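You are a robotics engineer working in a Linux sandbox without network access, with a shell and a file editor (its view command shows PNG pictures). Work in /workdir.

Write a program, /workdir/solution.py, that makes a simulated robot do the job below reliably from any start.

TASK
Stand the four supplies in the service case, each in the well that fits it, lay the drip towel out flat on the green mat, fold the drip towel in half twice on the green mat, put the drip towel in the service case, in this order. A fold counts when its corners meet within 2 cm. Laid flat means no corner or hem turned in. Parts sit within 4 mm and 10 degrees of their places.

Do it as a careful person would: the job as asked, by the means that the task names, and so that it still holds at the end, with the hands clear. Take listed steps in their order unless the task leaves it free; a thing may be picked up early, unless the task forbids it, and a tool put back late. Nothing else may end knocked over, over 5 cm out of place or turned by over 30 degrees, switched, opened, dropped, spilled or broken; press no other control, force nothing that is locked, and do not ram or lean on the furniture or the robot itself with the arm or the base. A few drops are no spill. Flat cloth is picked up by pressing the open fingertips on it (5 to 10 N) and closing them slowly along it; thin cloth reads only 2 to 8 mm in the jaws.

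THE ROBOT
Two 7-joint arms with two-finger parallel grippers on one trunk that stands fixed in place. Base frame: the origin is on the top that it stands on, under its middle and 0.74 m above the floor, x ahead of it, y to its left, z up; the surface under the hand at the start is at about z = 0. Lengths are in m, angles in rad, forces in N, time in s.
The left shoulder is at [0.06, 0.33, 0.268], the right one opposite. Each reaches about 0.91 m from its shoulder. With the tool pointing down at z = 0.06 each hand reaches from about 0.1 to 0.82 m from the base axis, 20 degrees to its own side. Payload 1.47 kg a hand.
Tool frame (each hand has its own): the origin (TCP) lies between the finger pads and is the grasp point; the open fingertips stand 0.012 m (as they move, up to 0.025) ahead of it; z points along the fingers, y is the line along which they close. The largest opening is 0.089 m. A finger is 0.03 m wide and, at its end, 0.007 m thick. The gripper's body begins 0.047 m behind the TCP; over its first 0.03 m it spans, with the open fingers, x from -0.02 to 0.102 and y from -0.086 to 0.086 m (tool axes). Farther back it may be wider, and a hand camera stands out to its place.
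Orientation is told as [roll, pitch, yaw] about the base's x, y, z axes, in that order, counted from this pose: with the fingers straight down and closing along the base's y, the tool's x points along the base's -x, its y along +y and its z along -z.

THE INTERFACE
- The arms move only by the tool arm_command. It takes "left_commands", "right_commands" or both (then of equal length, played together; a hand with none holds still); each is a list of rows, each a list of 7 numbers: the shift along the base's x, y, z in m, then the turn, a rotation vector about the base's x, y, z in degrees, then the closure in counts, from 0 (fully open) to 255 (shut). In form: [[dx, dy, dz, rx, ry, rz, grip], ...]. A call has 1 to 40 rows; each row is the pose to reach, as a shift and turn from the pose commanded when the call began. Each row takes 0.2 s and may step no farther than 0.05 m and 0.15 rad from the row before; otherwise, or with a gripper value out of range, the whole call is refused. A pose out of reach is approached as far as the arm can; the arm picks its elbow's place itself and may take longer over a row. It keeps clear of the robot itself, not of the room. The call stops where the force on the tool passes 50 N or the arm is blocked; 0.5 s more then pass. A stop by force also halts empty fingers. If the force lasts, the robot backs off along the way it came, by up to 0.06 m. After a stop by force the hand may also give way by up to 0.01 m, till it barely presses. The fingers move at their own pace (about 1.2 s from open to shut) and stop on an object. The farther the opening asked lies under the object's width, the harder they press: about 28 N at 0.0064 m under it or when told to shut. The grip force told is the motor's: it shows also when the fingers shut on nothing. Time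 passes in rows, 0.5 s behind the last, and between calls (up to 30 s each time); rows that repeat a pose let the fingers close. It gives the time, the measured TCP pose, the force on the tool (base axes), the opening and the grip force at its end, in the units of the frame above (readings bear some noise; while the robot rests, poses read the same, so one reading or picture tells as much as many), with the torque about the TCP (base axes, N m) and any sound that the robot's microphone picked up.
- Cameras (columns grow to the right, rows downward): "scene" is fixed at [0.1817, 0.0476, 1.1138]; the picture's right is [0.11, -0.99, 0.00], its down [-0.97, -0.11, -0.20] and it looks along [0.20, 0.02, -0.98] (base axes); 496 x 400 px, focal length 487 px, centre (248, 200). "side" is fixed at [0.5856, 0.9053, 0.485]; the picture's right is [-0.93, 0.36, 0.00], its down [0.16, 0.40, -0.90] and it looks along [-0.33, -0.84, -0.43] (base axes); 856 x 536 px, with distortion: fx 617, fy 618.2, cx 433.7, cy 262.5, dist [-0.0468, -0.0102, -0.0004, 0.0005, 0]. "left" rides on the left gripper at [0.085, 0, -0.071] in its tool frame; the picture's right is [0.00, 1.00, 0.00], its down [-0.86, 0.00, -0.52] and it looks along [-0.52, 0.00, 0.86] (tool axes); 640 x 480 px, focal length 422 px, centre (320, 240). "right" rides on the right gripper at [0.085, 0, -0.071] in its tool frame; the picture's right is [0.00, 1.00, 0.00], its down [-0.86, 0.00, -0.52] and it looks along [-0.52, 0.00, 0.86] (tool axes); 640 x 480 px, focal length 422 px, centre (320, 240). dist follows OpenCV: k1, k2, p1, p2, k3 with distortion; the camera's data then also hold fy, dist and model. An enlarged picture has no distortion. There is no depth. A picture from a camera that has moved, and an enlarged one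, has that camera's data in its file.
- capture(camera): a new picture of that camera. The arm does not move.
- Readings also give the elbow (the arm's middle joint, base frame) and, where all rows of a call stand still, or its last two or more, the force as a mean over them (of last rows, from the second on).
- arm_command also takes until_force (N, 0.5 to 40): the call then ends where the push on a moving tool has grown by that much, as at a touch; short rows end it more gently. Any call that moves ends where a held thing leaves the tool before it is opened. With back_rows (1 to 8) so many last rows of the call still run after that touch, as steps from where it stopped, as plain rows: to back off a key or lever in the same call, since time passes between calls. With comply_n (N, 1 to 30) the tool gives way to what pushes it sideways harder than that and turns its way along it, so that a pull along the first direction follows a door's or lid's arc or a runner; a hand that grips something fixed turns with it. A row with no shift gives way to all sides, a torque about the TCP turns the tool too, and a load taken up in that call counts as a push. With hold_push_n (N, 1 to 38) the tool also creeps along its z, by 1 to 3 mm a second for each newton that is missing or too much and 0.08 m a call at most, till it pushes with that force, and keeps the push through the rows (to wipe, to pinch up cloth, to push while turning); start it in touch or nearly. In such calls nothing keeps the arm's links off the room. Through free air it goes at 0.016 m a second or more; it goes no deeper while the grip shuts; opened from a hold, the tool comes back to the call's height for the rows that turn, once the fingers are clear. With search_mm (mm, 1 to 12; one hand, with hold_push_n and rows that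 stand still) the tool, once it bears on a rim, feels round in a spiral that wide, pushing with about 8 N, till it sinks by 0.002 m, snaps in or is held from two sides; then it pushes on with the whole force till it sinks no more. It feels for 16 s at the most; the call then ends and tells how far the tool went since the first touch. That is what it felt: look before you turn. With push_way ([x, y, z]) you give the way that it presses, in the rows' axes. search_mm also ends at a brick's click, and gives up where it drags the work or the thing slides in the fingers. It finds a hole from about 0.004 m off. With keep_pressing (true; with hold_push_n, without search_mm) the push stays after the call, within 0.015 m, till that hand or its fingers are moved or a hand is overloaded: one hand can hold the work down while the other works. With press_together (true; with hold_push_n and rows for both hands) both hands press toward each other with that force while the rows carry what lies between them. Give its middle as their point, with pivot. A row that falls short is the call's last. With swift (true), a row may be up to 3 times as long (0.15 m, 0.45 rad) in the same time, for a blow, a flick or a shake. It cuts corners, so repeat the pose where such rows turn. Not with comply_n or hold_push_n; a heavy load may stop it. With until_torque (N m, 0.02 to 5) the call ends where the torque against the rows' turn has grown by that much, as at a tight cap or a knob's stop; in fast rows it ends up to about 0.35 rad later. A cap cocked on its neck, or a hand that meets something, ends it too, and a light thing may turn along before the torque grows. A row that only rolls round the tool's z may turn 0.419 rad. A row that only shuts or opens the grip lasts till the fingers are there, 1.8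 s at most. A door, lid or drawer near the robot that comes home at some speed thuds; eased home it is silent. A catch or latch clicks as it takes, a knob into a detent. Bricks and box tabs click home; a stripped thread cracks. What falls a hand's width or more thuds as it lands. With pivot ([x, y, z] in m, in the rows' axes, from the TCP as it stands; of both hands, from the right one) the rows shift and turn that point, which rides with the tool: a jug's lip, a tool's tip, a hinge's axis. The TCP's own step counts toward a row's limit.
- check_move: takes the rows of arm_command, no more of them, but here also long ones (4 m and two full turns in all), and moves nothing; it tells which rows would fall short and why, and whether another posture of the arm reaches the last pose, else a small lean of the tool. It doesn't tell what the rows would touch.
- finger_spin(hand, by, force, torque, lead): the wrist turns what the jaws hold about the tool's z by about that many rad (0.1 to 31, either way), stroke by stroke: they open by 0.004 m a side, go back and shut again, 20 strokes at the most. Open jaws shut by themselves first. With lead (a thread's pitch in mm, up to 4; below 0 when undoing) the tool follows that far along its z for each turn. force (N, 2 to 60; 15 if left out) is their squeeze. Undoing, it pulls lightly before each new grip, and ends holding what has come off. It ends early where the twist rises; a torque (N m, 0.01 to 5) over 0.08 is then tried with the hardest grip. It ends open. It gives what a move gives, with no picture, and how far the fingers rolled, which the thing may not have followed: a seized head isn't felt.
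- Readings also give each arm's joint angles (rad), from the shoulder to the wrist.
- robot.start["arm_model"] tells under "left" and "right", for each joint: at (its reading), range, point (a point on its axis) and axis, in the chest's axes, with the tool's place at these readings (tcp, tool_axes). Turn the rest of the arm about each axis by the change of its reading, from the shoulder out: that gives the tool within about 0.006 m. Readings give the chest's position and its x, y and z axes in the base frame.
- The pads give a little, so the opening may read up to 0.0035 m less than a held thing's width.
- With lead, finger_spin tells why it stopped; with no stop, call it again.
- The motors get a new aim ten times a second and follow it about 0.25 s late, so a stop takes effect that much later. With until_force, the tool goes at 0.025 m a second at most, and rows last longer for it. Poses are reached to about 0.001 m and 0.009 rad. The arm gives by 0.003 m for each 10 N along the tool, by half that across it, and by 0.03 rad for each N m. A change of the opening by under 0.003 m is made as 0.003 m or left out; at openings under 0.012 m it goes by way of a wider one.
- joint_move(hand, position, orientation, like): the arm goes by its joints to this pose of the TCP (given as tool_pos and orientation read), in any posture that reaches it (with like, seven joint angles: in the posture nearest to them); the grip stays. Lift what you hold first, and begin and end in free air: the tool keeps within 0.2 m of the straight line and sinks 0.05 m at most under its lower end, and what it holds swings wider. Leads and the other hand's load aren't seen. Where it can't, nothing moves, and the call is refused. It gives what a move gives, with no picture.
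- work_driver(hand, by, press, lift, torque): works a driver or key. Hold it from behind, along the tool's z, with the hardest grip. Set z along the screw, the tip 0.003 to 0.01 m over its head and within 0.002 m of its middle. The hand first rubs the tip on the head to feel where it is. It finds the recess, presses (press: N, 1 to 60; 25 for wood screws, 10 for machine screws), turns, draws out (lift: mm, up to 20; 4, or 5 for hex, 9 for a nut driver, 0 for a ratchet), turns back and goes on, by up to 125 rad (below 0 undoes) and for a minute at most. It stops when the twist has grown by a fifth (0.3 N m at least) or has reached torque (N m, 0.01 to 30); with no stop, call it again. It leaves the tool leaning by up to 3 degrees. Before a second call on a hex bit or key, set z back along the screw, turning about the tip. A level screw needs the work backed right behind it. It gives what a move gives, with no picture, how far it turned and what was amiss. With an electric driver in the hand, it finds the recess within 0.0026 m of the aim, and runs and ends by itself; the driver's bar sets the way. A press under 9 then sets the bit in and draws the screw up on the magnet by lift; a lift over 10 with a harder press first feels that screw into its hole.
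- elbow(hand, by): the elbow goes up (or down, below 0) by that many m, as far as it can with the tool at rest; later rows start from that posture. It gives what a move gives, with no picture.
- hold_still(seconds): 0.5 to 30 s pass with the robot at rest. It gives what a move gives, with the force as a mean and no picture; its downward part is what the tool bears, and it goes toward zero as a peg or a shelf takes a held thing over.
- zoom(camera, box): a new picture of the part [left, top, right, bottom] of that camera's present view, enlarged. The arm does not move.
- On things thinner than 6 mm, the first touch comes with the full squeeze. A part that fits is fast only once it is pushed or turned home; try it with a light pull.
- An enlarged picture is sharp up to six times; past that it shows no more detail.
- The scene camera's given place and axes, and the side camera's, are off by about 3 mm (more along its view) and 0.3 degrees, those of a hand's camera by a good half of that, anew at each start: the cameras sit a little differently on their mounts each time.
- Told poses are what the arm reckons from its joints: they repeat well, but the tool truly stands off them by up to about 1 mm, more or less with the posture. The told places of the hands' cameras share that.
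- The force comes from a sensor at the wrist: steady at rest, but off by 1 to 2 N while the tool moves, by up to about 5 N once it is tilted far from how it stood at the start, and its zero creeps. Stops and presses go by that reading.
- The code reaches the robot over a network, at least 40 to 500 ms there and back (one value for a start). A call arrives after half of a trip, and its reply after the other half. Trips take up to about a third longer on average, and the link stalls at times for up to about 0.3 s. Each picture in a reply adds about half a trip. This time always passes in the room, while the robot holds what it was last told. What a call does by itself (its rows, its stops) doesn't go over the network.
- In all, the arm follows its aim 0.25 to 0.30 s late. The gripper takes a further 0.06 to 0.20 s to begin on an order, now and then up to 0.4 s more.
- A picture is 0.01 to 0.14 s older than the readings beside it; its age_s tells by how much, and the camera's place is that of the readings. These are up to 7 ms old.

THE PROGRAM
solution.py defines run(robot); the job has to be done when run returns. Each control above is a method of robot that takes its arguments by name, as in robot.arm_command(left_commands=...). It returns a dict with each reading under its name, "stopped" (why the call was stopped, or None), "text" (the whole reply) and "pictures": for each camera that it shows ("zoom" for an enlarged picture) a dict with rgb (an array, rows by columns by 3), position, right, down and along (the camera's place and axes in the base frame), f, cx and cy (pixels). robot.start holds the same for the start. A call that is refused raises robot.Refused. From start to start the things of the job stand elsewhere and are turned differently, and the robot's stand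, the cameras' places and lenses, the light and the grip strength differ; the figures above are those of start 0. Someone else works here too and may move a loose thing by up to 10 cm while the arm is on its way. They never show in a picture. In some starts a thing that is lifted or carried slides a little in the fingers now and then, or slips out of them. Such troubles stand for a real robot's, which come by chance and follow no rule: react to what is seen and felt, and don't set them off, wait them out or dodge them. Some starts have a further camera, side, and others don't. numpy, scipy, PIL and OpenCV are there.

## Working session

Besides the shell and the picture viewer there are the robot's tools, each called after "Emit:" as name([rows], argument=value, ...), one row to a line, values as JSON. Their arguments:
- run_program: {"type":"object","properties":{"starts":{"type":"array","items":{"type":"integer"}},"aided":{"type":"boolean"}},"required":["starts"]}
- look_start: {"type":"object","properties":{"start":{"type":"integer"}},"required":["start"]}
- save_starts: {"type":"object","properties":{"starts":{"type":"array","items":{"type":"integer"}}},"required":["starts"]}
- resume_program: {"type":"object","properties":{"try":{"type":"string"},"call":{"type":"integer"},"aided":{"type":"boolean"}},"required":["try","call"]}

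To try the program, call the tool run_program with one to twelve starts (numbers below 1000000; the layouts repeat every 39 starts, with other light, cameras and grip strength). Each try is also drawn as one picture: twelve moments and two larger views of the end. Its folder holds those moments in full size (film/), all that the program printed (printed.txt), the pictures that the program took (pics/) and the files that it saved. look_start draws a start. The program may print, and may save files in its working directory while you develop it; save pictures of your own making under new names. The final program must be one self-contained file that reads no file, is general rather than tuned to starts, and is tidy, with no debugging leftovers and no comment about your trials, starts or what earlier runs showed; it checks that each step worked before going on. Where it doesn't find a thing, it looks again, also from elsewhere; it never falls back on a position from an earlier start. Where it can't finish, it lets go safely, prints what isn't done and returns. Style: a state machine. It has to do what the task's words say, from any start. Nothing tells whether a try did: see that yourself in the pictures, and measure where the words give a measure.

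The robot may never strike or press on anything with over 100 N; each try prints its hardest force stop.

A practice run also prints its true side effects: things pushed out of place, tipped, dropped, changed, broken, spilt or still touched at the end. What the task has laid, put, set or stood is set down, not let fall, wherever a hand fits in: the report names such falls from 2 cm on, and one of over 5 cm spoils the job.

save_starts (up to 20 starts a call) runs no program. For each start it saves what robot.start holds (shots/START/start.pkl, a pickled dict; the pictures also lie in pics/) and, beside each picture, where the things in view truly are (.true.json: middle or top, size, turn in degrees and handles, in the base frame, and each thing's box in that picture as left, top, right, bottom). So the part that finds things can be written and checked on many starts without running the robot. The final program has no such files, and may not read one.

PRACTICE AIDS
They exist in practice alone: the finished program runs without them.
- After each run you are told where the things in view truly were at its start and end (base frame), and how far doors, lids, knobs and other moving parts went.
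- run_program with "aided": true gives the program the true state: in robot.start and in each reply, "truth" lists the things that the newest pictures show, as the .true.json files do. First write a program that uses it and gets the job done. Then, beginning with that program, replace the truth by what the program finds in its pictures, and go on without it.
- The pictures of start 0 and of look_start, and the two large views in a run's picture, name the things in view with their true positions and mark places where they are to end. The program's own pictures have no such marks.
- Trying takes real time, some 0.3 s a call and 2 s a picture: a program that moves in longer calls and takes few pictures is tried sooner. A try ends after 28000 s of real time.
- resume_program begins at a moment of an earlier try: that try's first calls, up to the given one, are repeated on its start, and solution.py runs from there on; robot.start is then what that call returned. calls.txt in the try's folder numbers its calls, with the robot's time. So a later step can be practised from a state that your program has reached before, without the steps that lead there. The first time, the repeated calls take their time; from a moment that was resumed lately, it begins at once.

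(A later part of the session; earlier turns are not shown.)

```bash
cd /workdir; cat src/h_job.py src/f_supplies.py
```

```text
# ---------------------------------------------------------------- the job

SCOOP_INSETS = (0.024, 0.027, 0.021)      # how far from its edge the folded towel is pinned, attempt by attempt


class State(enum.Enum):
    ORIENT = enum.auto()
    SURVEY = enum.auto()
    STAND = enum.auto()
    INSPECT = enum.auto()
    FLATTEN = enum.auto()
    FOLD_ONCE = enum.auto()
    FOLD_AGAIN = enum.auto()
    STOW = enum.auto()
    CONFIRM = enum.auto()
    DONE = enum.auto()


class Job:
    """The state machine. Each state does one step, or checks the last one, and names the next state."""

    def __init__(self, robot):
        self.body = Body(robot)
        self.supplies = SupplyWork(self.body)
        self.towel = TowelWork(self.body)
        self.visits = collections.Counter()
        self.setbacks = 0
        self.towel_place = None
        self.shape = None
        self.folds = None         # how often the flat towel is known to be folded; None till it lies flat
        self.tries = 0            # attempts at the next step since the towel came to lie as it does
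        self.draws = 0            # one-handed draws since the towel was last spread with both hands

    def states(self):
        """For each state: its step, where to go on after a setback, and how often it may be entered."""
        return {State.ORIENT: (self.orient, State.ORIENT, 3),
                State.SURVEY: (self.survey, State.SURVEY, 18),
                State.STAND: (self.stand, State.SURVEY, 14),
                State.INSPECT: (self.inspect, State.INSPECT, 90),
                State.FLATTEN: (self.flatten, State.INSPECT, 48),
                State.FOLD_ONCE: (self.fold_once, State.INSPECT, 12),
                State.FOLD_AGAIN: (self.fold_again, State.INSPECT, 10),
                State.STOW: (self.stow, State.INSPECT, 14),
                State.CONFIRM: (self.confirm, State.INSPECT, 12)}

    def run(self):
        state, reason = State.ORIENT, "no attempt was good enough"
        while state is not State.DONE:
            step, fallback, limit = self.states()[state]
            self.visits[state] += 1
            dbg('state', state.name, self)
            if self.visits[state] > limit:
                self.let_go()
                print(f"Not done: {'; '.join(self.left_to_do())}. Last setback: {reason}.")
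                return
            try:
                state = step()
            except Setback as setback:
                dbg('SETBACK', setback)
                self.setbacks, state, reason = self.setbacks + 1, fallback, str(setback)
                self.let_go()
        print("Done: the supplies stand in their wells and the folded towel lies in the case.")

    def left_to_do(self):
        towel_steps = ["lay the towel flat", "fold it once", "fold it again", "put it in the case"]
        return ([f"stand the {supply.name} in its well" for supply in self.supplies.waiting()]
                + towel_steps[0 if self.folds is None else self.folds + 1:])

    def let_go(self):
        """Sets down whatever cloth the hands hold, opens them and lifts them clear."""
        body = self.body
        holding = [hand for hand in HANDS if self.shape and body.grips[hand] == SHUT]
        with contextlib.suppress(Setback):
            if holding:
                middle = np.mean([body.pose(hand).p for hand in holding], axis=0)
                shift = at(self.towel.mat.place(0.0, -0.03) - middle[:2], 0) * (middle[2] > LIFTED + 0.01)
                over = {hand: body.pose(hand).shifted(shift) for hand in holding}
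                body.move({hand: [pose, pose.at_height(min(pose.p[2], LAID))] for hand, pose in over.items()}, 0.03)
        for hand in HANDS:
            with contextlib.suppress(Setback):
                if body.pose(hand).p[2] < HOVER or body.grips[hand] == SHUT:
                    body.grip([hand], closure(max(body.opening(hand) + RELEASE_ROOM, 0.025)))
                    body.move({hand: [body.pose(hand).at_height(max(body.pose(hand).p[2], HOVER + 0.04))]}, 0.02)

    def orient(self):
        """Finds the mat and learns how the hand cameras sit."""
        if self.visits[State.ORIENT] > 1:
            for hand in HANDS:
                self.towel.step_aside(hand)
        self.towel.align_cameras(View(self.body.robot.capture(camera="scene")["pictures"]["scene"]))
        self.towel_place = self.towel.mat.place(0.0, -0.25)
        return State.SURVEY

    def survey(self):
        """Finds the case and the supplies, and so checks the one that was last stood in its well."""
        self.towel.step_aside("right")
        self.supplies.survey(self.towel.mat, max(0, self.setbacks - 1))
        if self.supplies.waiting():
            return State.STAND
        self.body.obstacles.update(self.supplies.obstacles())
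        return State.INSPECT

    def stand(self):
        seen = [supply for supply in self.supplies.waiting() if supply.name in self.supplies.things]
        if not seen:
            raise Setback("a supply is not in view")
        self.supplies.stand(seen[self.setbacks % len(seen)])
        return State.SURVEY

    def inspect(self):
        """Looks at the towel, and so checks the last thing done to it."""
        towel = self.towel
        place, self.towel_place = self.towel_place, towel.mat.place(0.0, 0.25 * (self.visits[State.INSPECT] % 3 - 1))
        self.shape = towel.find_towel(place)
        self.towel_place, outline = towel.mat.place(0.0, -0.03), self.shape.outline
        dbg('inspected', self)
        on_mat = towel.mat.beyond(outline.points).max() < 0.008
        if on_mat and outline.area > 0.967 * TOWEL ** 2 and outline.fills(vec(TOWEL, TOWEL), 0.006, 0.014, 0.0165):
            folds = 0
        elif on_mat and self.folds in (0, 1) and outline.fills(STRIP_SIZE, 0.006, 0.008, 0.019):
            folds = 1
        elif on_mat and self.folds in (1, 2) and outline.fills(FOLDED_SIZE, 0.008, (0.0095, 0.014), 0.017):
            folds = 2
        else:
            folds = None
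        self.tries = self.tries + 1 if folds == self.folds else 0
        self.folds = folds if self.tries < 3 else None
        return {None: State.FLATTEN, 0: State.FOLD_ONCE, 1: State.FOLD_AGAIN, 2: State.STOW}[self.folds]

    def flatten(self):
        """Spreads the towel by a hem if one shows well enough; otherwise draws it out to bring one up."""
        worst = 3.4 + 0.9 * self.draws + 10 * max(0, self.shape.outline.area / TOWEL ** 2 - 0.6)
        if self.visits[State.FLATTEN] > 1 and self.towel.spread(self.shape, worst):
            self.draws = 0
        else:
            self.draws += 1
            self.towel.draw_out(self.shape)
        return State.INSPECT

    def fold_once(self):
        self.towel.fold_once(self.shape)
        return State.INSPECT

    def fold_again(self):
        self.towel.fold_again(self.shape)
        return State.INSPECT

    def stow(self):
        self.supplies.survey(self.towel.mat, 0)
        self.body.obstacles.update(self.supplies.obstacles())
        inset = SCOOP_INSETS[(self.visits[State.STOW] - 1) % len(SCOOP_INSETS)]
        self.towel.stow(self.shape, self.supplies.compartment(), inset)
        return State.CONFIRM

    def confirm(self):
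        """Checks that the towel lies folded inside the case."""
        self.supplies.survey(self.towel.mat, self.visits[State.CONFIRM] - 1)
        self.body.obstacles.update(self.supplies.obstacles())
        tray = self.supplies.compartment()
        self.folds, self.towel_place = None, tray.centre - vec(0, 0.15)
        dbg('confirmed', self)
        return State.DONE if self.towel.lies_in(tray) else State.INSPECT


def run(robot):
    Job(robot).run()

# ---------------------------------------------------------------- the case and the supplies

FLOOR = 0.004                     # height of the floors of the supply tray, the case and its wells
RIM = 0.02                        # height of the wells' rims
CASE_SIZE = vec(0.204, 0.256)
CASE_MIDDLE = vec(0.0, 0.1006)    # the case's own axes begin at the row of wells, and x runs along it
COMPARTMENT_MIDDLE = vec(0.0, 0.1246)
COMPARTMENT_SIZE = vec(0.196, 0.199)
ROUND = 12                        # turns at which a round thing may be taken
GREEN, PURPLE, RED = ((-1, 1, 0), (0, 1, -1)), ((1, -1, 0), (0, -1, 1)), ((1, -2, 1), (1, 0, -1))


def block(size, low, high, centre=(0.0, 0.0)):
    return Solid(ring(size, low, centre), ring(size, high, centre))


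def flask(width, shoulder, neck, top):
    return Model([Solid(ring(width, 0), ring(width, shoulder), ring(0.0163, neck)), block(0.0161, neck, top)])


class Supply(NamedTuple):
    name: str
    model: Model
    width: float                  # between the fingers
    symmetry: int                 # the number of turns about its axis in which it looks the same
    tint: tuple                   # weights of red, green and blue; its colour makes both sums high
    spot: tuple                   # size and height of the coloured part
    least_score: float            # its edges match at least this well where it truly is
    grip: float                   # height of the fingertips over its foot
    well_size: object
    well_x: float

    def turns(self):
        return np.arange(self.symmetry) * 2 * np.pi / self.symmetry

    def slides(self, shift, spin):
        return slides(shift, spin * (self.symmetry != ROUND))

    def well(self, case):
        return case.times(upright(vec(self.well_x, 0, FLOOR), 0.0))

    def grasp(self, pitch):
        """The tool's pose in the supply's axes; with a pitch above zero the hand camera rises over it."""
        return tool(vec(0, 0, self.grip + 0.025 * np.cos(pitch) + 0.015 * abs(np.sin(pitch))), 0.0, (pitch, 0.0))


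SUPPLIES = (
    Supply("power bridge", Model([block((0.052, 0.012), 0, 0.029)]),
           0.012, 2, GREEN, (0.0017, 0.04), 0.42, 0.018, (0.0541, 0.0143), 0.0638),
    Supply("test strip tub", Model([block((0.0235, 0.0235), 0, 0.047), block((0.0245, 0.0245), 0.047, 0.055)]),
           0.025, 4, PURPLE, (0.005, 0.029), 0.32, 0.029, (0.0262, 0.0262), 0.011),
    Supply("dye dropper", flask(0.021, 0.043, 0.049, 0.063),
           0.021, ROUND, RED, (0.006, 0.032), 0.41, 0.029, 0.0229, -0.0297),
    Supply("inhibitor bottle", flask(0.028, 0.048, 0.0555, 0.07),
           0.028, ROUND, GREEN, (0.008, 0.044), 0.4, 0.029, 0.0298, -0.0726))
WALLS = Model([block((0.004, CASE_SIZE[1]), 0, 0.03, CASE_MIDDLE + (x, 0)) for x in (-0.1, 0.1)]
              + [block((CASE_SIZE[0], 0.004), 0, 0.03, CASE_MIDDLE + (0, y)) for y in (-0.126, 0.126)])
WELL_RIMS = [ring(supply.well_size, RIM, (supply.well_x, 0)) for supply in SUPPLIES]
WELLS = Model([block((0.196, 0.0485), 0, RIM, (0, 0.0008))], WELL_RIMS)
CASE = Model(WALLS.solids + WELLS.solids, WELL_RIMS)


def footprint(pose, middle, size):
    return Square(pose.place(at(middle, 0))[:2], heading(pose.R[:, 0]), size)


def case_guesses(view):
    """Poses at which the picture shows a dark box with a lighter strip full of dark holes."""
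    cell, points = 2 * MAP_CELL, map_points(RIM)[::2, ::2]
    light = view.sample(blur(np.log(np.float32(view.rgb).mean(2) + 40), 1), points)
    light = np.where(view.sees(points), light, np.median(light[view.sees(points)]))
    offsets, found = np.moveaxis(np.mgrid[-60:61, -60:61], 0, -1) * cell, []
    for angle in np.radians(np.arange(0, 360, 4)):
        local = Square(vec(0, 0), angle, CASE_SIZE).local(offsets) + CASE_MIDDLE
        outside = Square(CASE_MIDDLE, 0.0, CASE_SIZE).beyond(local)
        holes = np.any([Square(vec(supply.well_x, 0), 0.0, supply.well_size * vec(0.7, 0.7)).beyond(local) < 0
                        for supply in SUPPLIES], 0)
        strip = (outside < -0.004) & (local[..., 1] < 0.023) & ~holes
        parts = ((outside > 0.004) & (outside < 0.018), 1), ((outside < 0) & (local[..., 1] > 0.03), -1), (strip, 1), (holes, -1)
        scores = cv2.filter2D(light, -1, np.float32(sum(sign * part / part.sum() for part, sign in parts)))
        centre = points[np.unravel_index(scores.argmax(), scores.shape)][:2]
        found.append((scores.max(), angle, Square(centre, angle, CASE_SIZE).place(*-CASE_MIDDLE)))
    return [upright(at(origin, 0), angle) for _, angle, origin in sorted(found, key=lambda f: -f[0])[:4]]


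def colour_spots(view, supply, others):
    """Points at which the picture shows spots of the supply's colour, the clearest first."""
    size, height = supply.spot
    sigma = size * view.focal / view.eye[2]
    tint = blur((np.log(np.float32(view.rgb) + 30) @ np.float32(supply.tint).T).min(2), sigma).clip(-0.05)
    spots = (tint - cv2.morphologyEx(tint, cv2.MORPH_OPEN, np.ones((int(6 * sigma),) * 2))) * view.clear
    rows, columns = np.nonzero((spots == ndimage.maximum_filter(spots, 21)) & (spots > 0.07))
    order = np.argsort(-spots[rows, columns])
    points = [at(point, height) for point in view.on_plane(np.column_stack([columns, rows])[order], height)]
    return [point for point in points if not any(other.hides(view.eye, point[None], 0.003)[0] for other in others)]


def find_supply(view, supply, last, others):
    """The supply where it was last seen, or else at a spot of its colour; it has no score if it is at neither."""
    if last:
        found = last.fitted([view], supply.slides(0.004, 0.05), others)
        if found.score > supply.least_score:
            return found
    yaws = [0.0] if supply.symmetry == ROUND else np.arange(0, 2 * np.pi / supply.symmetry, 0.3)
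    for spot in colour_spots(view, supply, [other for other in others if other.model is not CASE])[:4]:
        found = best_of(Thing(supply.model, upright(at(spot, FLOOR), yaw)).fitted([view], supply.slides(0.013, 0.2), others)
                        for yaw in yaws).fitted([view], supply.slides(0.008, 0.05), others)
        if found.score > supply.least_score:
            return found
    return best_of([])


def hand_points(opening):
    """Points on the fingers, the gripper's body and its camera, in the tool's axes."""
    fingers = [(x, side * (opening / 2 + y), z) for x in (-0.015, 0, 0.015) for side in (-1, 1)
               for z, thickness in ((0.024, 0.007), (0.01, 0.009), (-0.005, 0.012), (-0.02, 0.02), (-0.035, 0.03))
               for y in (0, thickness)]
    body = [(x, y, -0.047) for x in (-0.02, 0.02) for y in np.linspace(-0.06, 0.06, 7)]
    return np.array(fingers + body + [(x, y, -0.047) for x in np.linspace(0.06, 0.105, 4) for y in (-0.02, 0, 0.02)])


# ---------------------------------------------------------------- standing the supplies

PITCHES = (0.0, 0.25, -0.2, 0.5, 0.75, -0.45)
APPROACH_ROOM = 0.016             # the jaws open this much wider than a supply to come down round it
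RELEASE_ROOM = 0.008
CARRY_LOW, CARRY_HIGH = 0.038, 0.083      # a supply is lifted this far to clear the case, or the other supplies
CLOSE_LOOK = 0.075
ABOVE = 0.13
LOOKOUTS = ((0.03, 0.37, 0.46), (0.13, 0.33, 0.36), (-0.04, 0.33, 0.38), (0.08, 0.22, 0.38), (0.08, 0.5, 0.38))
CASE_SCORE = 0.46                 # the case's edges match at least this well where it truly is


class Transfer(NamedTuple):
    """A supply's way to its well: the tool's pose in its axes, at both ends, and how high it is carried."""
    grasp: Pose
    pick: Pose
    place: Pose
    lift: float

    def to_supply(self):
        return [self.place.raised(ABOVE), self.pick.raised(ABOVE), self.pick.raised(CLOSE_LOOK)]

    def to_well(self):
        return [self.pick.raised(self.lift), self.place.raised(self.lift), self.place.raised(RIM - FLOOR + 0.008)]

    def way_out(self):
        return [self.place.raised(CLOSE_LOOK), self.place.raised(ABOVE).toward(self.pick.raised(ABOVE), 0.5)]

    def waypoints(self):
        return ([self.place.raised(ABOVE), self.place.raised(CLOSE_LOOK)] + self.to_supply() + [self.pick]
                + self.to_well() + [self.place] + self.way_out())


class SupplyWork:
    """Finds the case and the supplies, and stands them in their wells with the left hand."""

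    def __init__(self, body):
        self.body = body
        self.case = None
        self.things = {}
        self.seated = set()
        self.just_seated = None

    def others(self, supply):
        return [Thing(CASE, self.case)] + [thing for name, thing in self.things.items() if name != supply.name]

    def waiting(self):
        return [supply for supply in SUPPLIES if supply.name not in self.seated]

    def lookouts(self, mat, first):
        """Pictures of the table to the left of the mat, from one place after another."""
        for ahead, left, height in np.roll(LOOKOUTS, -first, 0):
            aim = mat.place(ahead, left)
            eye = at(aim + vec(max(0.0, 0.4 - aim[0]), -0.04), height)
            self.body.go_to("left", [camera_pose(eye, at(aim, 0), vec(x, y)) for y in (-1, 1) for x in (0, -0.5, 0.5)])
            if self.body.opening("left") < 0.085:
                self.body.grip(["left"], 0)
            yield self.body.picture("left")

    def locate_case(self, view):
        """Finds the case in the picture, if it is there; the seated supplies go where it goes."""
        things = self.things.values()
        found = Thing(CASE, self.case).fitted([view], slides(0.004, 0.03), things) if self.case else best_of([])
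        if found.score < CASE_SCORE + 0.1:
            found = best_of([found] + [Thing(CASE, guess).fitted([view], slides(0.008, 0.06), things)
                                       for guess in case_guesses(view)])
        dbg('case', found)
        if found.score < CASE_SCORE:
            return False
        if self.just_seated and norm(self.just_seated.well(found.pose).p - self.just_seated.well(self.case).p) < 0.008:
            self.seated.add(self.just_seated.name)
        self.case, self.just_seated = found.pose, None
        self.things.update({supply.name: Thing(supply.model, supply.well(self.case))
                            for supply in SUPPLIES if supply.name in self.seated})
        return True

    def survey(self, mat, first):
        """Looks till it has seen the case and the supplies that still wait, or has looked everywhere."""
        things = None
        for view in self.lookouts(mat, first):
            if things is None and self.locate_case(view):
                things = {name: self.things[name] for name in self.seated}
            for supply in self.waiting()[::-1]:
                if things is not None and supply.name not in things:
                    found = find_supply(view, supply, self.things.get(supply.name), [Thing(CASE, self.case), *things.values()])
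                    dbg('found', supply.name, found)
                    if found.score:
                        things[supply.name] = found
            if things and len(things) == len(SUPPLIES):
                break
        if things is None:
            raise Setback("the service case is not in view")
        self.things = things

    def obstacles(self):
        """Balls that stand for the case and for the supplies."""
        return {"case": footprint(self.case, CASE_MIDDLE, CASE_SIZE).wall_balls(0.03),
                **{name: thing.balls(0.003) for name, thing in self.things.items()}}

    def compartment(self):
        return footprint(self.case, COMPARTMENT_MIDDLE, COMPARTMENT_SIZE)

    def clearance(self, supply, poses, points):
        cloud = np.vstack([pose.place(points) for pose in poses])
        return min(other.distance(cloud) for other in self.others(supply))

    def transfer(self, supply, grasp, pick, place):
        """The transfer on which the supply is carried as low as it can be."""
        load = np.vstack([hand_points(supply.width), grasp.local(supply.model.solids[0].spots)])
        low = subdivide({"left": [pick.raised(CARRY_LOW), place.raised(CARRY_LOW)]}, 0.008, 0.1)["left"]
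        return Transfer(grasp, pick, place, CARRY_LOW if self.clearance(supply, low, load) > 0.007 else CARRY_HIGH)

    def tool_poses(self, supply, pose, grasp, room):
        """The tool poses that hold the supply at this pose with the hand clear of other things, the easiest first."""
        arm, found = self.body.arms["left"], []
        for turned in supply.turns():
            held = pose.spun(turned).times(grasp)
            if self.clearance(supply, [held, held.raised(0.02)], hand_points(supply.width + room)) > 0.001:
                q = arm.postures(held, self.body.joints("left"))
                if len(q):
                    found.append((np.percentile(arm.strain(q, arm.balls(q)), 15), held))
        return sorted((option for option in found if option[0] < UNFIT), key=lambda option: option[0])

    def transfers(self, supply):
        """Plans by which to move the supply to its well, each with its transfer."""
        standing, options = self.things[supply.name].pose, []
        for pitch in PITCHES:
            places = self.tool_poses(supply, supply.well(self.case), supply.grasp(pitch), RELEASE_ROOM)
            options += [(strain + 1.5 * pitch ** 2 - 0.1 * pitch, pitch, place) for strain, place in places[:2]]
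            if options and min(option[0] for option in options) < 0.1:
                break
        for _, pitch, place in sorted(options, key=lambda option: option[0]):
            grasp = supply.grasp(pitch)
            picks = sorted(self.tool_poses(supply, standing, grasp, APPROACH_ROOM + 0.004),
                           key=lambda option: option[0] + norm(rotvec_between(option[1].R, place.R)))
            for _, pick in picks[:3]:
                transfer = self.transfer(supply, grasp, pick, place)
                dbg('transfer option', pitch)
                yield self.body.plan({"left": [transfer.waypoints()]}), transfer
        yield NO_PLAN, None

    def sight_well(self, supply, place):
        """Looks at the well from close by; returns the tool pose that seats the supply."""
        self.body.run({"left": [place.raised(CLOSE_LOOK)]}, 0.02)
        hiding = [Thing(WALLS, self.case), *self.things.values()]
        case = Thing(WELLS, self.case).fitted([self.body.picture("left")], slides(0.006, 0.03), hiding)
        dbg('well look', supply.name, case)
        if case.score < 0.4:
            raise Setback("the service case is no longer there")
        place, self.case = case.pose.times(self.case.inverse()).times(place), case.pose
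        return place

    def sight_supply(self, supply, transfer):
        """Looks at the supply from close by; returns the tool pose that takes it."""
        self.body.run({"left": transfer.to_supply()}, 0.03)
        view, others = self.body.picture("left"), self.others(supply)
        expected = Thing(supply.model, transfer.pick.times(transfer.grasp.inverse()))
        seen = best_of(expected.fitted([view], supply.slides(shift, 0.1), others) for shift in (0.005, 0.012))
        dbg('close look', supply.name, seen)
        if seen.score < supply.least_score:
            self.things[supply.name] = find_supply(view, supply, None, others)
            if not self.things[supply.name].score:
                del self.things[supply.name]
            raise Setback(f"the {supply.name} is no longer there")
        self.things[supply.name] = seen
        return seen.pose.times(transfer.grasp)

    def holds(self, supply):
        return self.body.grips["left"] == SHUT and -0.005 < self.body.opening("left") - supply.width < 0.003

    def take(self, supply, pick):
        if self.body.move({"left": [pick.raised(0.055), pick]}, 0.01, until_force=5.0):
            raise Setback(f"the hand met something on its way to the {supply.name}")
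        self.body.grip(["left"], SHUT)
        if not self.holds(supply):
            raise Setback(f"the {supply.name} is not squarely in the fingers")

    def seat(self, supply, place):
        """Lowers the held supply into its well, feeling for it if it meets the rim; tells if it is down."""
        body = self.body
        body.move({"left": [place.raised(-0.006)]}, 0.0022, until_force=4.0)
        dbg('lowered', round(body.pose("left").p[2] - place.p[2], 4))
        if body.pose("left").p[2] > place.p[2] + 0.004 and self.holds(supply):
            body.grip(["left"], SHUT, SHUT, hold_push_n=9.0, search_mm=4.0, push_way=[0, 0, -1])
            dbg('searched', body.pose("left").p - place.p)
        return body.pose("left").p[2] < place.p[2] + 0.008 and self.holds(supply)

    def release(self, supply, grasp):
        body = self.body
        self.things[supply.name] = Thing(supply.model, body.pose("left").times(grasp.inverse()).at_height(FLOOR))
        body.grip(["left"], closure(supply.width + RELEASE_ROOM))
        body.run({"left": [body.pose("left").raised(0.045)]}, 0.015)

    def set_aside(self, supply, transfer):
        """Stands the held supply on the floor of the compartment, or else where it stood, to take it afresh."""
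        body, spot = self.body, transfer.place.shifted(self.case.R @ at(COMPARTMENT_MIDDLE - (supply.well_x, 0), 0))
        if (self.clearance(supply, [spot], hand_points(supply.width + APPROACH_ROOM)) < 0.003
                or body.plan({"left": [[body.pose("left"), spot.raised(CARRY_HIGH), spot]]}, held=["left"]) is NO_PLAN):
            spot = transfer.pick
        height = spot.p[2] + CARRY_HIGH
        body.move({"left": [body.pose("left").at_height(height), spot.at_height(height), spot.raised(0.02)]}, 0.025)
        body.move({"left": [spot.raised(-0.012)]}, 0.003, until_force=4.0)
        self.release(supply, transfer.grasp)

    def stand(self, supply):
        """Moves one supply to its well."""
        body = self.body
        plan, transfer = handiest(self.transfers(supply), 1.5)
        body.enter(plan)
        body.grips["left"] = closure(supply.width + APPROACH_ROOM)
        transfer = transfer._replace(place=self.sight_well(supply, transfer.place))
        transfer = transfer._replace(pick=self.sight_supply(supply, transfer))
        self.take(supply, transfer.pick)
        arrived = not body.move({"left": transfer.to_well()}, 0.02)
        if not (arrived and self.seat(supply, transfer.place)):
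            if self.holds(supply):
                self.set_aside(supply, transfer)
            raise Setback(f"the {supply.name} did not go into its well")
        self.release(supply, transfer.grasp)
        self.just_seated = supply
        body.move({"left": transfer.way_out()})
```

```bash
cd /workdir; cat src/a_geometry.py src/b_arm.py src/c_body.py
```

```text
"""Stands four supplies in a service case, then spreads, folds and stows a drip towel."""
import collections
import contextlib
import copy
import enum
import itertools
from typing import NamedTuple

import cv2
import numpy as np
from scipy import ndimage
from scipy.interpolate import BPoly
from scipy.optimize import least_squares
from scipy.spatial import ConvexHull
from scipy.spatial.transform import Rotation

HANDS = ("left", "right")
SIDE = {"left": 1.0, "right": -1.0}
OTHER = {"left": "right", "right": "left"}
UP = np.array([0.0, 0.0, 1.0])


class Setback(Exception):
    """A step did not work; the state machine decides how to go on."""


# ---------------------------------------------------------------- geometry

def vec(*values):
    return np.array(values, float)


def at(point, z):
    return vec(point[0], point[1], z)


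def norm(v):
    return float(np.linalg.norm(v))


def unit(v):
    return np.asarray(v, float) / max(norm(v), 1e-9)


def heading(v):
    return float(np.arctan2(v[1], v[0]))


def along(angle):
    return vec(np.cos(angle), np.sin(angle))


def perp(v):
    return vec(-v[1], v[0])


def wrap(angle, period=2 * np.pi):
    return (angle + period / 2) % period - period / 2


def turn(rotvec):
    return Rotation.from_rotvec(rotvec).as_matrix()


def rotvec_between(start, end):
    return Rotation.from_matrix(end @ start.T).as_rotvec()


FINGERS_DOWN = np.diag([-1.0, 1.0, -1.0])


class Pose(NamedTuple):
    p: np.ndarray
    R: np.ndarray

    def shifted(self, shift):
        return Pose(self.p + shift, self.R)

    def raised(self, height):
        return Pose(self.p + height * UP, self.R)

    def at_height(self, z):
        return Pose(at(self.p, z), self.R)

    def spun(self, angle):
        return Pose(self.p, turn(angle * UP) @ self.R)

    def place(self, points):
        return self.p + points @ self.R.T

    def local(self, points):
        return (points - self.p) @ self.R

    def times(self, other):
        return Pose(self.place(other.p), self.R @ other.R)

    def inverse(self):
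        return Pose(-self.p @ self.R, self.R.T)

    def toward(self, other, share):
        spin = turn(share * rotvec_between(self.R, other.R))
        return Pose(self.p + share * (other.p - self.p), spin @ self.R)


def upright(point, yaw):
    return Pose(np.asarray(point, float), turn(yaw * UP))


def tool(point, yaw, lean=(0.0, 0.0)):
    """Fingers down, closing across `yaw`; the wrist leans along `lean` by its length in rad."""
    tilt = turn(vec(-lean[1], lean[0], 0.0))
    return Pose(np.asarray(point, float), tilt @ turn(yaw * UP) @ FINGERS_DOWN)


def subdivide(paths, step, turn_step=0.14):
    """Cuts the hands' waypoint lists, which are equally long, into rows that run together."""
    rows = {hand: [path[0]] for hand, path in paths.items()}
    for i in range(1, len(next(iter(paths.values())))):
        legs = [(path[i - 1], path[i]) for path in paths.values()]
        count = max(max(norm(b.p - a.p) / step, norm(rotvec_between(a.R, b.R)) / turn_step)
                    for a, b in legs)
        count = max(1, int(np.ceil(count)))
        for hand, (a, b) in zip(paths, legs):
            rows[hand] += [a.toward(b, k / count) for k in range(1, count + 1)]
    return rows


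# ---------------------------------------------------------------- arm model

# Balls that cover the gripper: x, y, z in the tool frame, and radius.
HAND_BALLS = np.array([
    [0.0, 0.025, -0.005, 0.022], [0.0, -0.025, -0.005, 0.022],
    [0.0, 0.045, -0.065, 0.032], [0.0, -0.045, -0.065, 0.032],
    [0.0, 0.0, -0.11, 0.05], [0.0, 0.0, -0.17, 0.05], [0.0, 0.0, -0.23, 0.055],
    [0.085, 0.0, -0.078, 0.034], [0.055, 0.0, -0.115, 0.03], [-0.055, 0.0, -0.15, 0.03]])
LINK_RADII = vec(0.085, 0.06, 0.065, 0.085, 0.075, 0.07, 0.065, 0.065)
BALL_RADII = np.concatenate([HAND_BALLS[:, 3], LINK_RADII])
ELBOW_BALL = len(HAND_BALLS) + 3
BACK_LIMIT = -0.135               # the arms stay ahead of this x, clear of the wall
ELBOW_LIMIT = 2.85                # bent farther, the wrist meets the upper arm
CAMERA_POLE = vec(0.03, 0.0)
UNFIT = 1000.0                    # cost of a posture or path that cannot be used


def penalty(margin, wanted):
    """Zero at the wanted margin, one at none, and UNFIT below none."""
    return np.clip(1 - margin / wanted, 0, None) ** 2 + UNFIT * (margin < 0)


def gap_between(balls_a, balls_b):
    """Least distance between two arms' balls, for each leading index."""
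    spans = np.linalg.norm(balls_a[..., :, None, :] - balls_b[..., None, :, :], axis=-1)
    return (spans - BALL_RADII[:, None] - BALL_RADII).min(axis=(-1, -2))


class Arm:
    """Kinematics of one arm, worked for many postures at once."""

    def __init__(self, hand, start):
        model = start["arm_model"][hand]
        origin, axes = np.array(start["chest position"]), np.array(start["chest axes"])
        self.side = SIDE[hand]
        self.zero = np.array(model["at"])
        self.low, self.high = np.array(model["range"]).T
        self.points = origin + np.array(model["point"]) @ axes
        self.axes = np.array([unit(a) for a in np.array(model["axis"]) @ axes])
        self.skews = np.array([np.cross(np.eye(3), a) for a in self.axes])
        self.tcp = origin + np.array(model["tcp"]) @ axes
        self.tool_axes = Rotation.from_matrix((np.array(model["tool_axes"]) @ axes).T).as_matrix()
        self.shoulder = self.points[0]
        self.keep_out = []
        self.random = np.random.default_rng(0)

    def elbow_room(self, point):
        """The lean of the wrist that eases the elbow at a point near the shoulder."""
        offset = point[:2] - self.shoulder[:2]
        return np.clip(2.5 * (0.38 - norm(offset)), 0, 0.45) * unit(offset)

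    def forward(self, q):
        """Tool places and axes, joint places and Jacobians of the postures q."""
        R, t = np.tile(np.eye(3), (len(q), 1, 1)), np.zeros((len(q), 3))
        points, axes = [], []
        for i, K in enumerate(self.skews):
            points.append(R @ self.points[i] + t)
            axes.append(R @ self.axes[i])
            angle = (q[:, i] - self.zero[i])[:, None, None]
            R = R @ (np.eye(3) + np.sin(angle) * K + (1 - np.cos(angle)) * (K @ K))
            t = points[-1] - R @ self.points[i]
        p, points, axes = R @ self.tcp + t, np.stack(points, 1), np.stack(axes, 1)
        jacobian = np.concatenate([np.cross(axes, p[:, None] - points), axes], 2)
        return p, R @ self.tool_axes, points, jacobian.transpose(0, 2, 1)

    def approach(self, q, pose, steps):
        """Moves the postures to the pose with least joint motion, as the controller does."""
        for _ in range(steps):
            p, R, _, J = self.forward(q)
            error = np.concatenate([pose.p - p, np.cross(R, pose.R, axis=-2).sum(-1) / 2], 1)
            JT = J.transpose(0, 2, 1)
            dq = (JT @ np.linalg.solve(J @ JT + 1e-4 * np.eye(6), error[..., None]))[..., 0]
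            q = q + dq / np.maximum(1, np.abs(dq).max(1, keepdims=True) / 0.6)
        p, R, _, _ = self.forward(q)
        return q, np.linalg.norm(pose.p - p, axis=1) + 0.1 * np.linalg.norm(pose.R - R, axis=(1, 2))

    def postures(self, pose, now):
        """Postures that reach the pose, some of them near the present one."""
        near = now + self.random.normal(0, 0.5, (40, 7)) * np.linspace(0, 1, 40)[:, None]
        q, miss = self.approach(np.vstack([near, self.random.uniform(self.low, self.high, (90, 7))]), pose, 25)
        q = self.low + (q - self.low) % (2 * np.pi)
        return q[(miss < 0.002) & (q < self.high).all(1)]

    def balls(self, q):
        """Middles of the balls that cover the hand, the upper arm, the elbow's housing and the forearm."""
        p, R, points, J = self.forward(q)
        shoulder, elbow, wrist = points[:, 0], points[:, 3], points[:, 5]
        links = [(shoulder + elbow) / 2, points[:, 2], elbow + 0.07 * J[:, 3:, 3]]
        links += [elbow + share * (wrist - elbow) for share in np.linspace(0, 1, 5)]
        hand = p[:, None] + HAND_BALLS[:, :3] @ R.transpose(0, 2, 1)
        return np.concatenate([hand, np.stack(links, 1)], 1)

    def strain(self, q, balls):
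        """How near the postures come to joint stops, the room and the robot's own columns."""
        elbow, links = balls[:, ELBOW_BALL], balls[:, ELBOW_BALL:]
        outer = np.r_[:len(HAND_BALLS), -2, -1]
        cost = penalty(np.minimum(q - self.low, self.high - q).min(1) - 0.04, 0.35)
        cost += penalty(ELBOW_LIMIT - q[:, 3], 0.3)
        cost += 2.5 * penalty(np.abs(q[:, 5]), 0.5)
        cost += penalty((balls[..., 0] - BALL_RADII).min(1) - BACK_LIMIT, 0.1)
        cost += penalty(links[..., 2].min(1) - 0.17, 0.08)
        cost += 0.3 * penalty(self.side * elbow[:, 1] - 0.05, 0.28)
        cost += 0.3 * penalty(elbow[:, 2] - 0.17, 0.3)
        pole = np.linalg.norm(balls[..., :2] - CAMERA_POLE, axis=2) - BALL_RADII
        cost += penalty(pole.min(1) - 0.05, 0.04)
        for foot in (self.shoulder, self.shoulder * vec(1, -1, 1)):
            offset = balls[:, outer] - foot
            offset[..., 2] = np.maximum(offset[..., 2], 0)
            cost += penalty((np.linalg.norm(offset, axis=2) - BALL_RADII[outer]).min(1) - 0.075, 0.06)
        for low, high in self.keep_out:
            outside = np.linalg.norm(balls - balls.clip(low, high), axis=2) - BALL_RADII
            cost += 3 * penalty(outside.min(1), 0.07)
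        housing = np.linalg.norm(balls - self.shoulder * vec(1, -1, 1.1), axis=2) - BALL_RADII
        return cost + penalty(housing.min(1) - 0.145, 0.04)

    def rehearse(self, q, rows):
        """Cost of running the rows from each posture, and the balls in every row."""
        worst, trail = np.zeros(len(q)), []
        for pose in rows:
            moved, miss = self.approach(q, pose, 3)
            trail.append(self.balls(moved))
            jerk = 3 * penalty(0.65 - np.abs(moved - q).max(1), 0.43)
            worst = np.maximum(worst, self.strain(moved, trail[-1]) + jerk + UNFIT * (miss > 0.003))
            q = moved
        return worst, np.stack(trail, 1)

    def transit(self, starts, ends, other_balls):
        """Cost of going by the joints from each start straight to its end."""
        starts, ends = np.broadcast_arrays(starts, ends)
        shares = np.linspace(0, 1, 13)[:, None, None]
        q = (starts + shares * (ends - starts)).reshape(-1, 7)
        balls = self.balls(q)
        strain = self.strain(q, balls)
        if other_balls is not None:
            strain += penalty(gap_between(balls, other_balls), 0.04)
        strain, balls = strain.reshape(len(shares), -1), balls.reshape(len(shares), len(ends), -1, 3)
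        tip = balls[:, :, :2].mean(2)
        stray = np.linalg.norm(tip - (tip[0] + shares * (tip[-1] - tip[0])), axis=2).max(0)
        lowest = (balls[..., 2] - BALL_RADII).min(2)
        floor = np.minimum(np.minimum(lowest[0], lowest[-1]) - 0.01, 0.13)
        sag = np.minimum(tip[0, :, 2], tip[-1, :, 2]) - tip[..., 2].min(0)
        unsafe = (strain[1:-1] >= UNFIT).any(0) | (lowest < floor).any(0) | (stray > 0.17) | (sag > 0.03)
        return UNFIT * unsafe + 0.2 * strain[1:-1].max(0) + 0.05 * np.abs(ends - starts).sum(1)

    def passage(self, start, end, other_balls):
        """Cost and postures of a safe way between two postures, by a detour if need be."""
        cost = self.transit(start[None], end[None], other_balls)[0]
        if cost < UNFIT:
            return cost, [end]
        stops = start + self.random.uniform(0.2, 0.8, (1500, 1)) * (end - start)
        stops += self.random.normal(0, 1, stops.shape) * np.linspace(0.15, 0.9, len(stops))[:, None]
        balls = self.balls(stops)
        stops = stops[(self.strain(stops, balls) < 1) & (balls[..., 2].min(1) > 0.18)][:120]
        if not len(stops):
            return UNFIT, []
        costs = self.transit(start, stops, other_balls) + self.transit(stops, end, other_balls)
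        return costs.min() + 0.5, [stops[np.argmin(costs)], end]


# ---------------------------------------------------------------- moving

FULL_OPENING = 0.0887
SHUT = 255
ARRIVED = 0.012                   # a hand this near its aim has arrived
DETOUR = 1.5                      # cost of a posture that cannot be reached directly
POSTURE_DRIFT = 0.2               # the joints may stray this far from the rehearsed posture
HARMLESS = ("left the tool", "passed its limit")      # stops that held cloth may bring about
WORK_WIDTH = 0.66                 # the work reaches this far to either side of the mat's middle
CAMERA_MOUNT = vec(0.085, 0.0, -0.071)
CAMERA_PITCH = 0.544              # a hand camera looks this far off the tool's z


def closure(opening):
    return int(round(np.clip(SHUT * (1 - opening / FULL_OPENING), 0, SHUT)))


def finger_reach(opening):
    """How far the fingertips stand ahead of the tool's origin; they move on an arc."""
    return np.sqrt(0.055 ** 2 - (opening / 2 - 0.0088) ** 2) - 0.03


def camera_pose(eye, target, top):
    """Tool pose that puts the hand camera at `eye`, aimed at `target`, its top toward `top`."""
    ahead = unit(target - eye)
    right = unit(np.cross(ahead, at(top, 0.0)))
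    R = np.column_stack([np.cross(right, ahead), right, ahead]) @ turn(vec(0, CAMERA_PITCH, 0))
    return Pose(eye - R @ CAMERA_MOUNT, R)


class Route(NamedTuple):
    """A rehearsed path of one hand, with the posture to begin it in."""
    cost: float
    path: list
    posture: np.ndarray
    balls: np.ndarray
    choice: int


class Plan(NamedTuple):
    """The hands' paths, and the postures by which each free hand gets to the first waypoint."""
    cost: float
    paths: dict
    entries: list

    def leg(self, first, last, hands=HANDS):
        return {hand: path[first:last] for hand, path in self.paths.items() if hand in hands}


NO_PLAN = Plan(UNFIT, {}, [])


def handiest(options, enough=7.0):
    """Of options that each begin with a plan, the first that is cheap enough, or else the cheapest."""
    tried = []
    for option in options:
        tried.append(option)
        if option[0].cost < enough:
            break
    return min(tried, key=lambda option: option[0].cost)


class Body:
    """The robot's two arms: plans postures, moves, and checks that it arrived."""

    def __init__(self, robot):
        self.robot = robot
        self.readings = robot.start
        self.arms = {hand: Arm(hand, robot.start) for hand in HANDS}
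        self.grips = {hand: closure(self.opening(hand)) for hand in HANDS}
        self.mounts = {hand: np.zeros(6) for hand in HANDS}
        self.obstacles = {}

    def pose(self, hand):
        R = Rotation.from_euler("xyz", self.readings[hand + "_orientation"]).as_matrix()
        return Pose(np.array(self.readings[hand + "_tool_pos"]), R @ FINGERS_DOWN)

    def joints(self, hand):
        return np.array(self.readings[hand + "_joint angles"])

    def opening(self, hand):
        return self.readings[hand + "_width"]

    def force(self, hand):
        return np.array(self.readings[hand + "_wrist_force"])

    def balls(self, hand):
        return self.arms[hand].balls(self.joints(hand)[None])[0]

    def pictures(self, hands):
        """What the hands' cameras show once the arms have come to rest."""
        self.readings = self.robot.hold_still(seconds=0.5)
        views = [View(self.robot.capture(camera=hand)["pictures"][hand]).remounted(self.mounts[hand]) for hand in hands]
        for hand, view in zip(hands, views):
            view.mask_fingers(self.pose(hand), self.opening(hand))
        return views

    def picture(self, hand):
        return self.pictures([hand])[0]

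    def keep_near(self, centre):
        """Keeps the arms out of the room to either side of the work, where other things stand."""
        for arm in self.arms.values():
            ends = sorted(centre[1] + arm.side * vec(WORK_WIDTH, 2.0))
            arm.keep_out = [(vec(-1, ends[0], -1), vec(0.21, ends[1], 0.265)), (vec(-1, ends[0], -1), vec(1, ends[1], 0.09))]

    def crowding(self, balls):
        """Cost of a hand's passing near the known obstacles."""
        if not self.obstacles:
            return 0.0
        things = np.vstack(list(self.obstacles.values()))
        spans = np.linalg.norm(balls[:, :len(HAND_BALLS), None] - things[:, :3], axis=-1)
        return 2 * penalty((spans - HAND_BALLS[:, 3:] - things[:, 3]).min(), 0.025)

    def routes(self, hand, rows, path, choice, stay):
        """The best few ways for one hand to run the rows."""
        arm, now = self.arms[hand], self.joints(hand)
        q = now[None] if stay else arm.postures(rows[0], now)
        q = q[arm.strain(q, arm.balls(q)) < UNFIT] if len(q) else q
        if not len(q):
            return []
        cost, balls = arm.rehearse(q, rows)
        alike = np.abs(q[:, None] - q).max(2) < POSTURE_DRIFT
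        cost += 0.5 * np.minimum((alike * cost).max(1) - cost, 5) + self.crowding(balls[np.argmin(cost)])
        if not stay:
            direct = arm.transit(now, q, None)
            cost += np.where(direct < UNFIT, direct, DETOUR + 0.15 * np.abs(q - now).sum(1))
        return [Route(cost[i], path, q[i], balls[i], choice) for i in np.argsort(cost)[:6]
                if cost[i] < UNFIT]

    def plan(self, choices, held=(), bias=0.0):
        """Picks one of the paths offered to each hand, each `bias` dearer than the one before."""
        offered = {(hand, i): path for hand in choices for i, path in enumerate(choices[hand])}
        rows = subdivide(offered, 0.06, 0.2)
        found = {hand: [] for hand in choices}
        for (hand, i), path in offered.items():
            found[hand] += self.routes(hand, rows[hand, i], path, i, hand in held)
        teams = []
        for routes in itertools.product(*found.values()):
            other = routes[1].balls if len(routes) == 2 else self.balls(OTHER[next(iter(found))])
            cost = sum(route.cost + bias * route.choice for route in routes)
            teams.append((cost + 2 * penalty(gap_between(routes[0].balls, other).min(), 0.04), routes))
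        tried = []
        for cost, routes in sorted(teams, key=lambda team: team[0]):
            postures = np.concatenate([route.posture for route in routes])
            if cost < UNFIT and len(tried) < 6 and all(np.abs(postures - t).max() > 0.5 for t in tried):
                tried.append(postures)
                entries = self.entries({h: r for h, r in zip(found, routes) if h not in held})
                if entries is not None:
                    return Plan(cost, {h: r.path for h, r in zip(found, routes)}, entries)
        return NO_PLAN

    def entries(self, routes):
        """The best order and postures in which the hands get to their routes; None if there is none."""
        best_cost, best = UNFIT, None
        for order in itertools.permutations(routes):
            places, total, entries = {hand: self.balls(hand) for hand in HANDS}, 0.0, []
            for hand in order:
                cost, stops = self.arms[hand].passage(self.joints(hand), routes[hand].posture, places[OTHER[hand]])
                places[hand], total = routes[hand].balls[0], total + cost
                entries.append((hand, stops))
            if total < best_cost:
                best_cost, best = total, entries
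        return best

    def enter(self, plan):
        """Brings the hands through free air to where their paths begin."""
        if plan is NO_PLAN:
            raise Setback("no posture reaches the place")
        dbg('enter', round(plan.cost, 2), [(h, len(s)) for h, s in plan.entries])
        for hand, stops in plan.entries:
            for stop in stops[:-1]:
                p, R, _, _ = self.arms[hand].forward(stop[None])
                self.swing(hand, Pose(p[0], R[0]), stop)
            self.swing(hand, plan.paths[hand][0], stops[-1])

    def swing(self, hand, pose, posture):
        """Goes by the joints; where the robot finds no way, to a place nearby and straight on from there."""
        away = unit(at(pose.p - self.pose(OTHER[hand]).p, 0))
        for near in (pose, pose.shifted(0.07 * away + 0.05 * UP)):
            orientation = Rotation.from_matrix(near.R @ FINGERS_DOWN).as_euler("xyz")
            try:
                self.readings = self.robot.joint_move(
                    hand=hand, position=near.p.tolist(), orientation=orientation.tolist(), like=posture.tolist())
            except self.robot.Refused:
                continue
            return self.expect({hand: pose}) if near is pose else self.run({hand: [pose]})
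        raise Setback(f"the {hand} arm cannot go there")

    def go_to(self, hand, poses):
        """Goes through free air to the first of the poses that is handy."""
        choices = {hand: [[pose] for pose in poses]}
        try:
            self.enter(self.plan(choices, bias=0.3))
        except Setback:
            self.unfold(hand)
            self.enter(self.plan(choices, bias=0.3))

    def unfold(self, hand):
        """Goes straight up and out to where the arm has room to change its posture."""
        pose, shoulder = self.pose(hand), self.arms[hand].shoulder
        ahead = shoulder[:2] + 0.42 * unit(unit(pose.p[:2] - shoulder[:2]) + vec(1, 0))
        self.move({hand: [pose.at_height(max(pose.p[2], 0.2)), Pose(at(ahead, 0.27), pose.R)]})

    def command(self, rows, closures=None, **options):
        """Sends each hand's poses after the first, with the closures if given; tells why it stopped."""
        commands = {}
        for hand, (origin, *poses) in rows.items():
            grips = closures or [self.grips[hand]] * len(poses)
            commands[hand + "_commands"] = [
                (pose.p - origin.p).tolist() + np.degrees(rotvec_between(origin.R, pose.R)).tolist() + [grip]
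                for pose, grip in zip(poses, grips)]
            self.grips[hand] = grips[-1]
        try:
            self.readings = self.robot.arm_command(**commands, **options)
        except self.robot.Refused as refusal:
            raise Setback(f"the robot refused a move: {refusal}") from refusal
        return self.readings["stopped"]

    def move(self, paths, step=0.045, **options):
        """Runs the hands together through their waypoints; tells why it stopped, if it did."""
        rows = subdivide({hand: [self.pose(hand)] + paths[hand] for hand in paths}, step)
        for first in range(0, len(next(iter(rows.values()))) - 1, 40):
            stopped = self.command({hand: rows[hand][first:first + 41] for hand in rows}, **options)
            if stopped:
                return stopped
        return None

    def haul(self, paths, step=0.045):
        """Like run, but goes on after a slip or a passing jolt, so that the cloth is still laid down."""
        rows = subdivide({hand: [self.pose(hand)] + paths[hand] for hand in paths}, step)
        for _ in range(3):
            stopped = self.move({hand: rows[hand][1:] for hand in rows}, step + 0.004)
            if not any(word in (stopped or "") for word in HARMLESS) or max(norm(self.force(hand)) for hand in HANDS) > 10:
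                break
            done = np.argmin(sum(np.array([norm(row.p - self.pose(hand).p) for row in rows[hand][:-1]])
                                 for hand in rows))
            rows = {hand: rows[hand][done:] for hand in rows}
        self.expect({hand: path[-1] for hand, path in paths.items()})

    def expect(self, poses, tolerance=ARRIVED):
        for hand, pose in poses.items():
            if norm(self.pose(hand).p - pose.p) > tolerance:
                raise Setback(f"the {hand} hand did not arrive")

    def run(self, paths, step=0.045, tolerance=ARRIVED):
        """Like move, but the hands have to arrive."""
        self.move(paths, step)
        self.expect({hand: path[-1] for hand, path in paths.items()}, tolerance)

    def grip(self, hands, *closures, **options):
        """Works the fingers through the closures, a row each, while the hands stand still."""
        return self.command({hand: [self.pose(hand)] * (len(closures) + 1) for hand in hands}, closures, **options)
```

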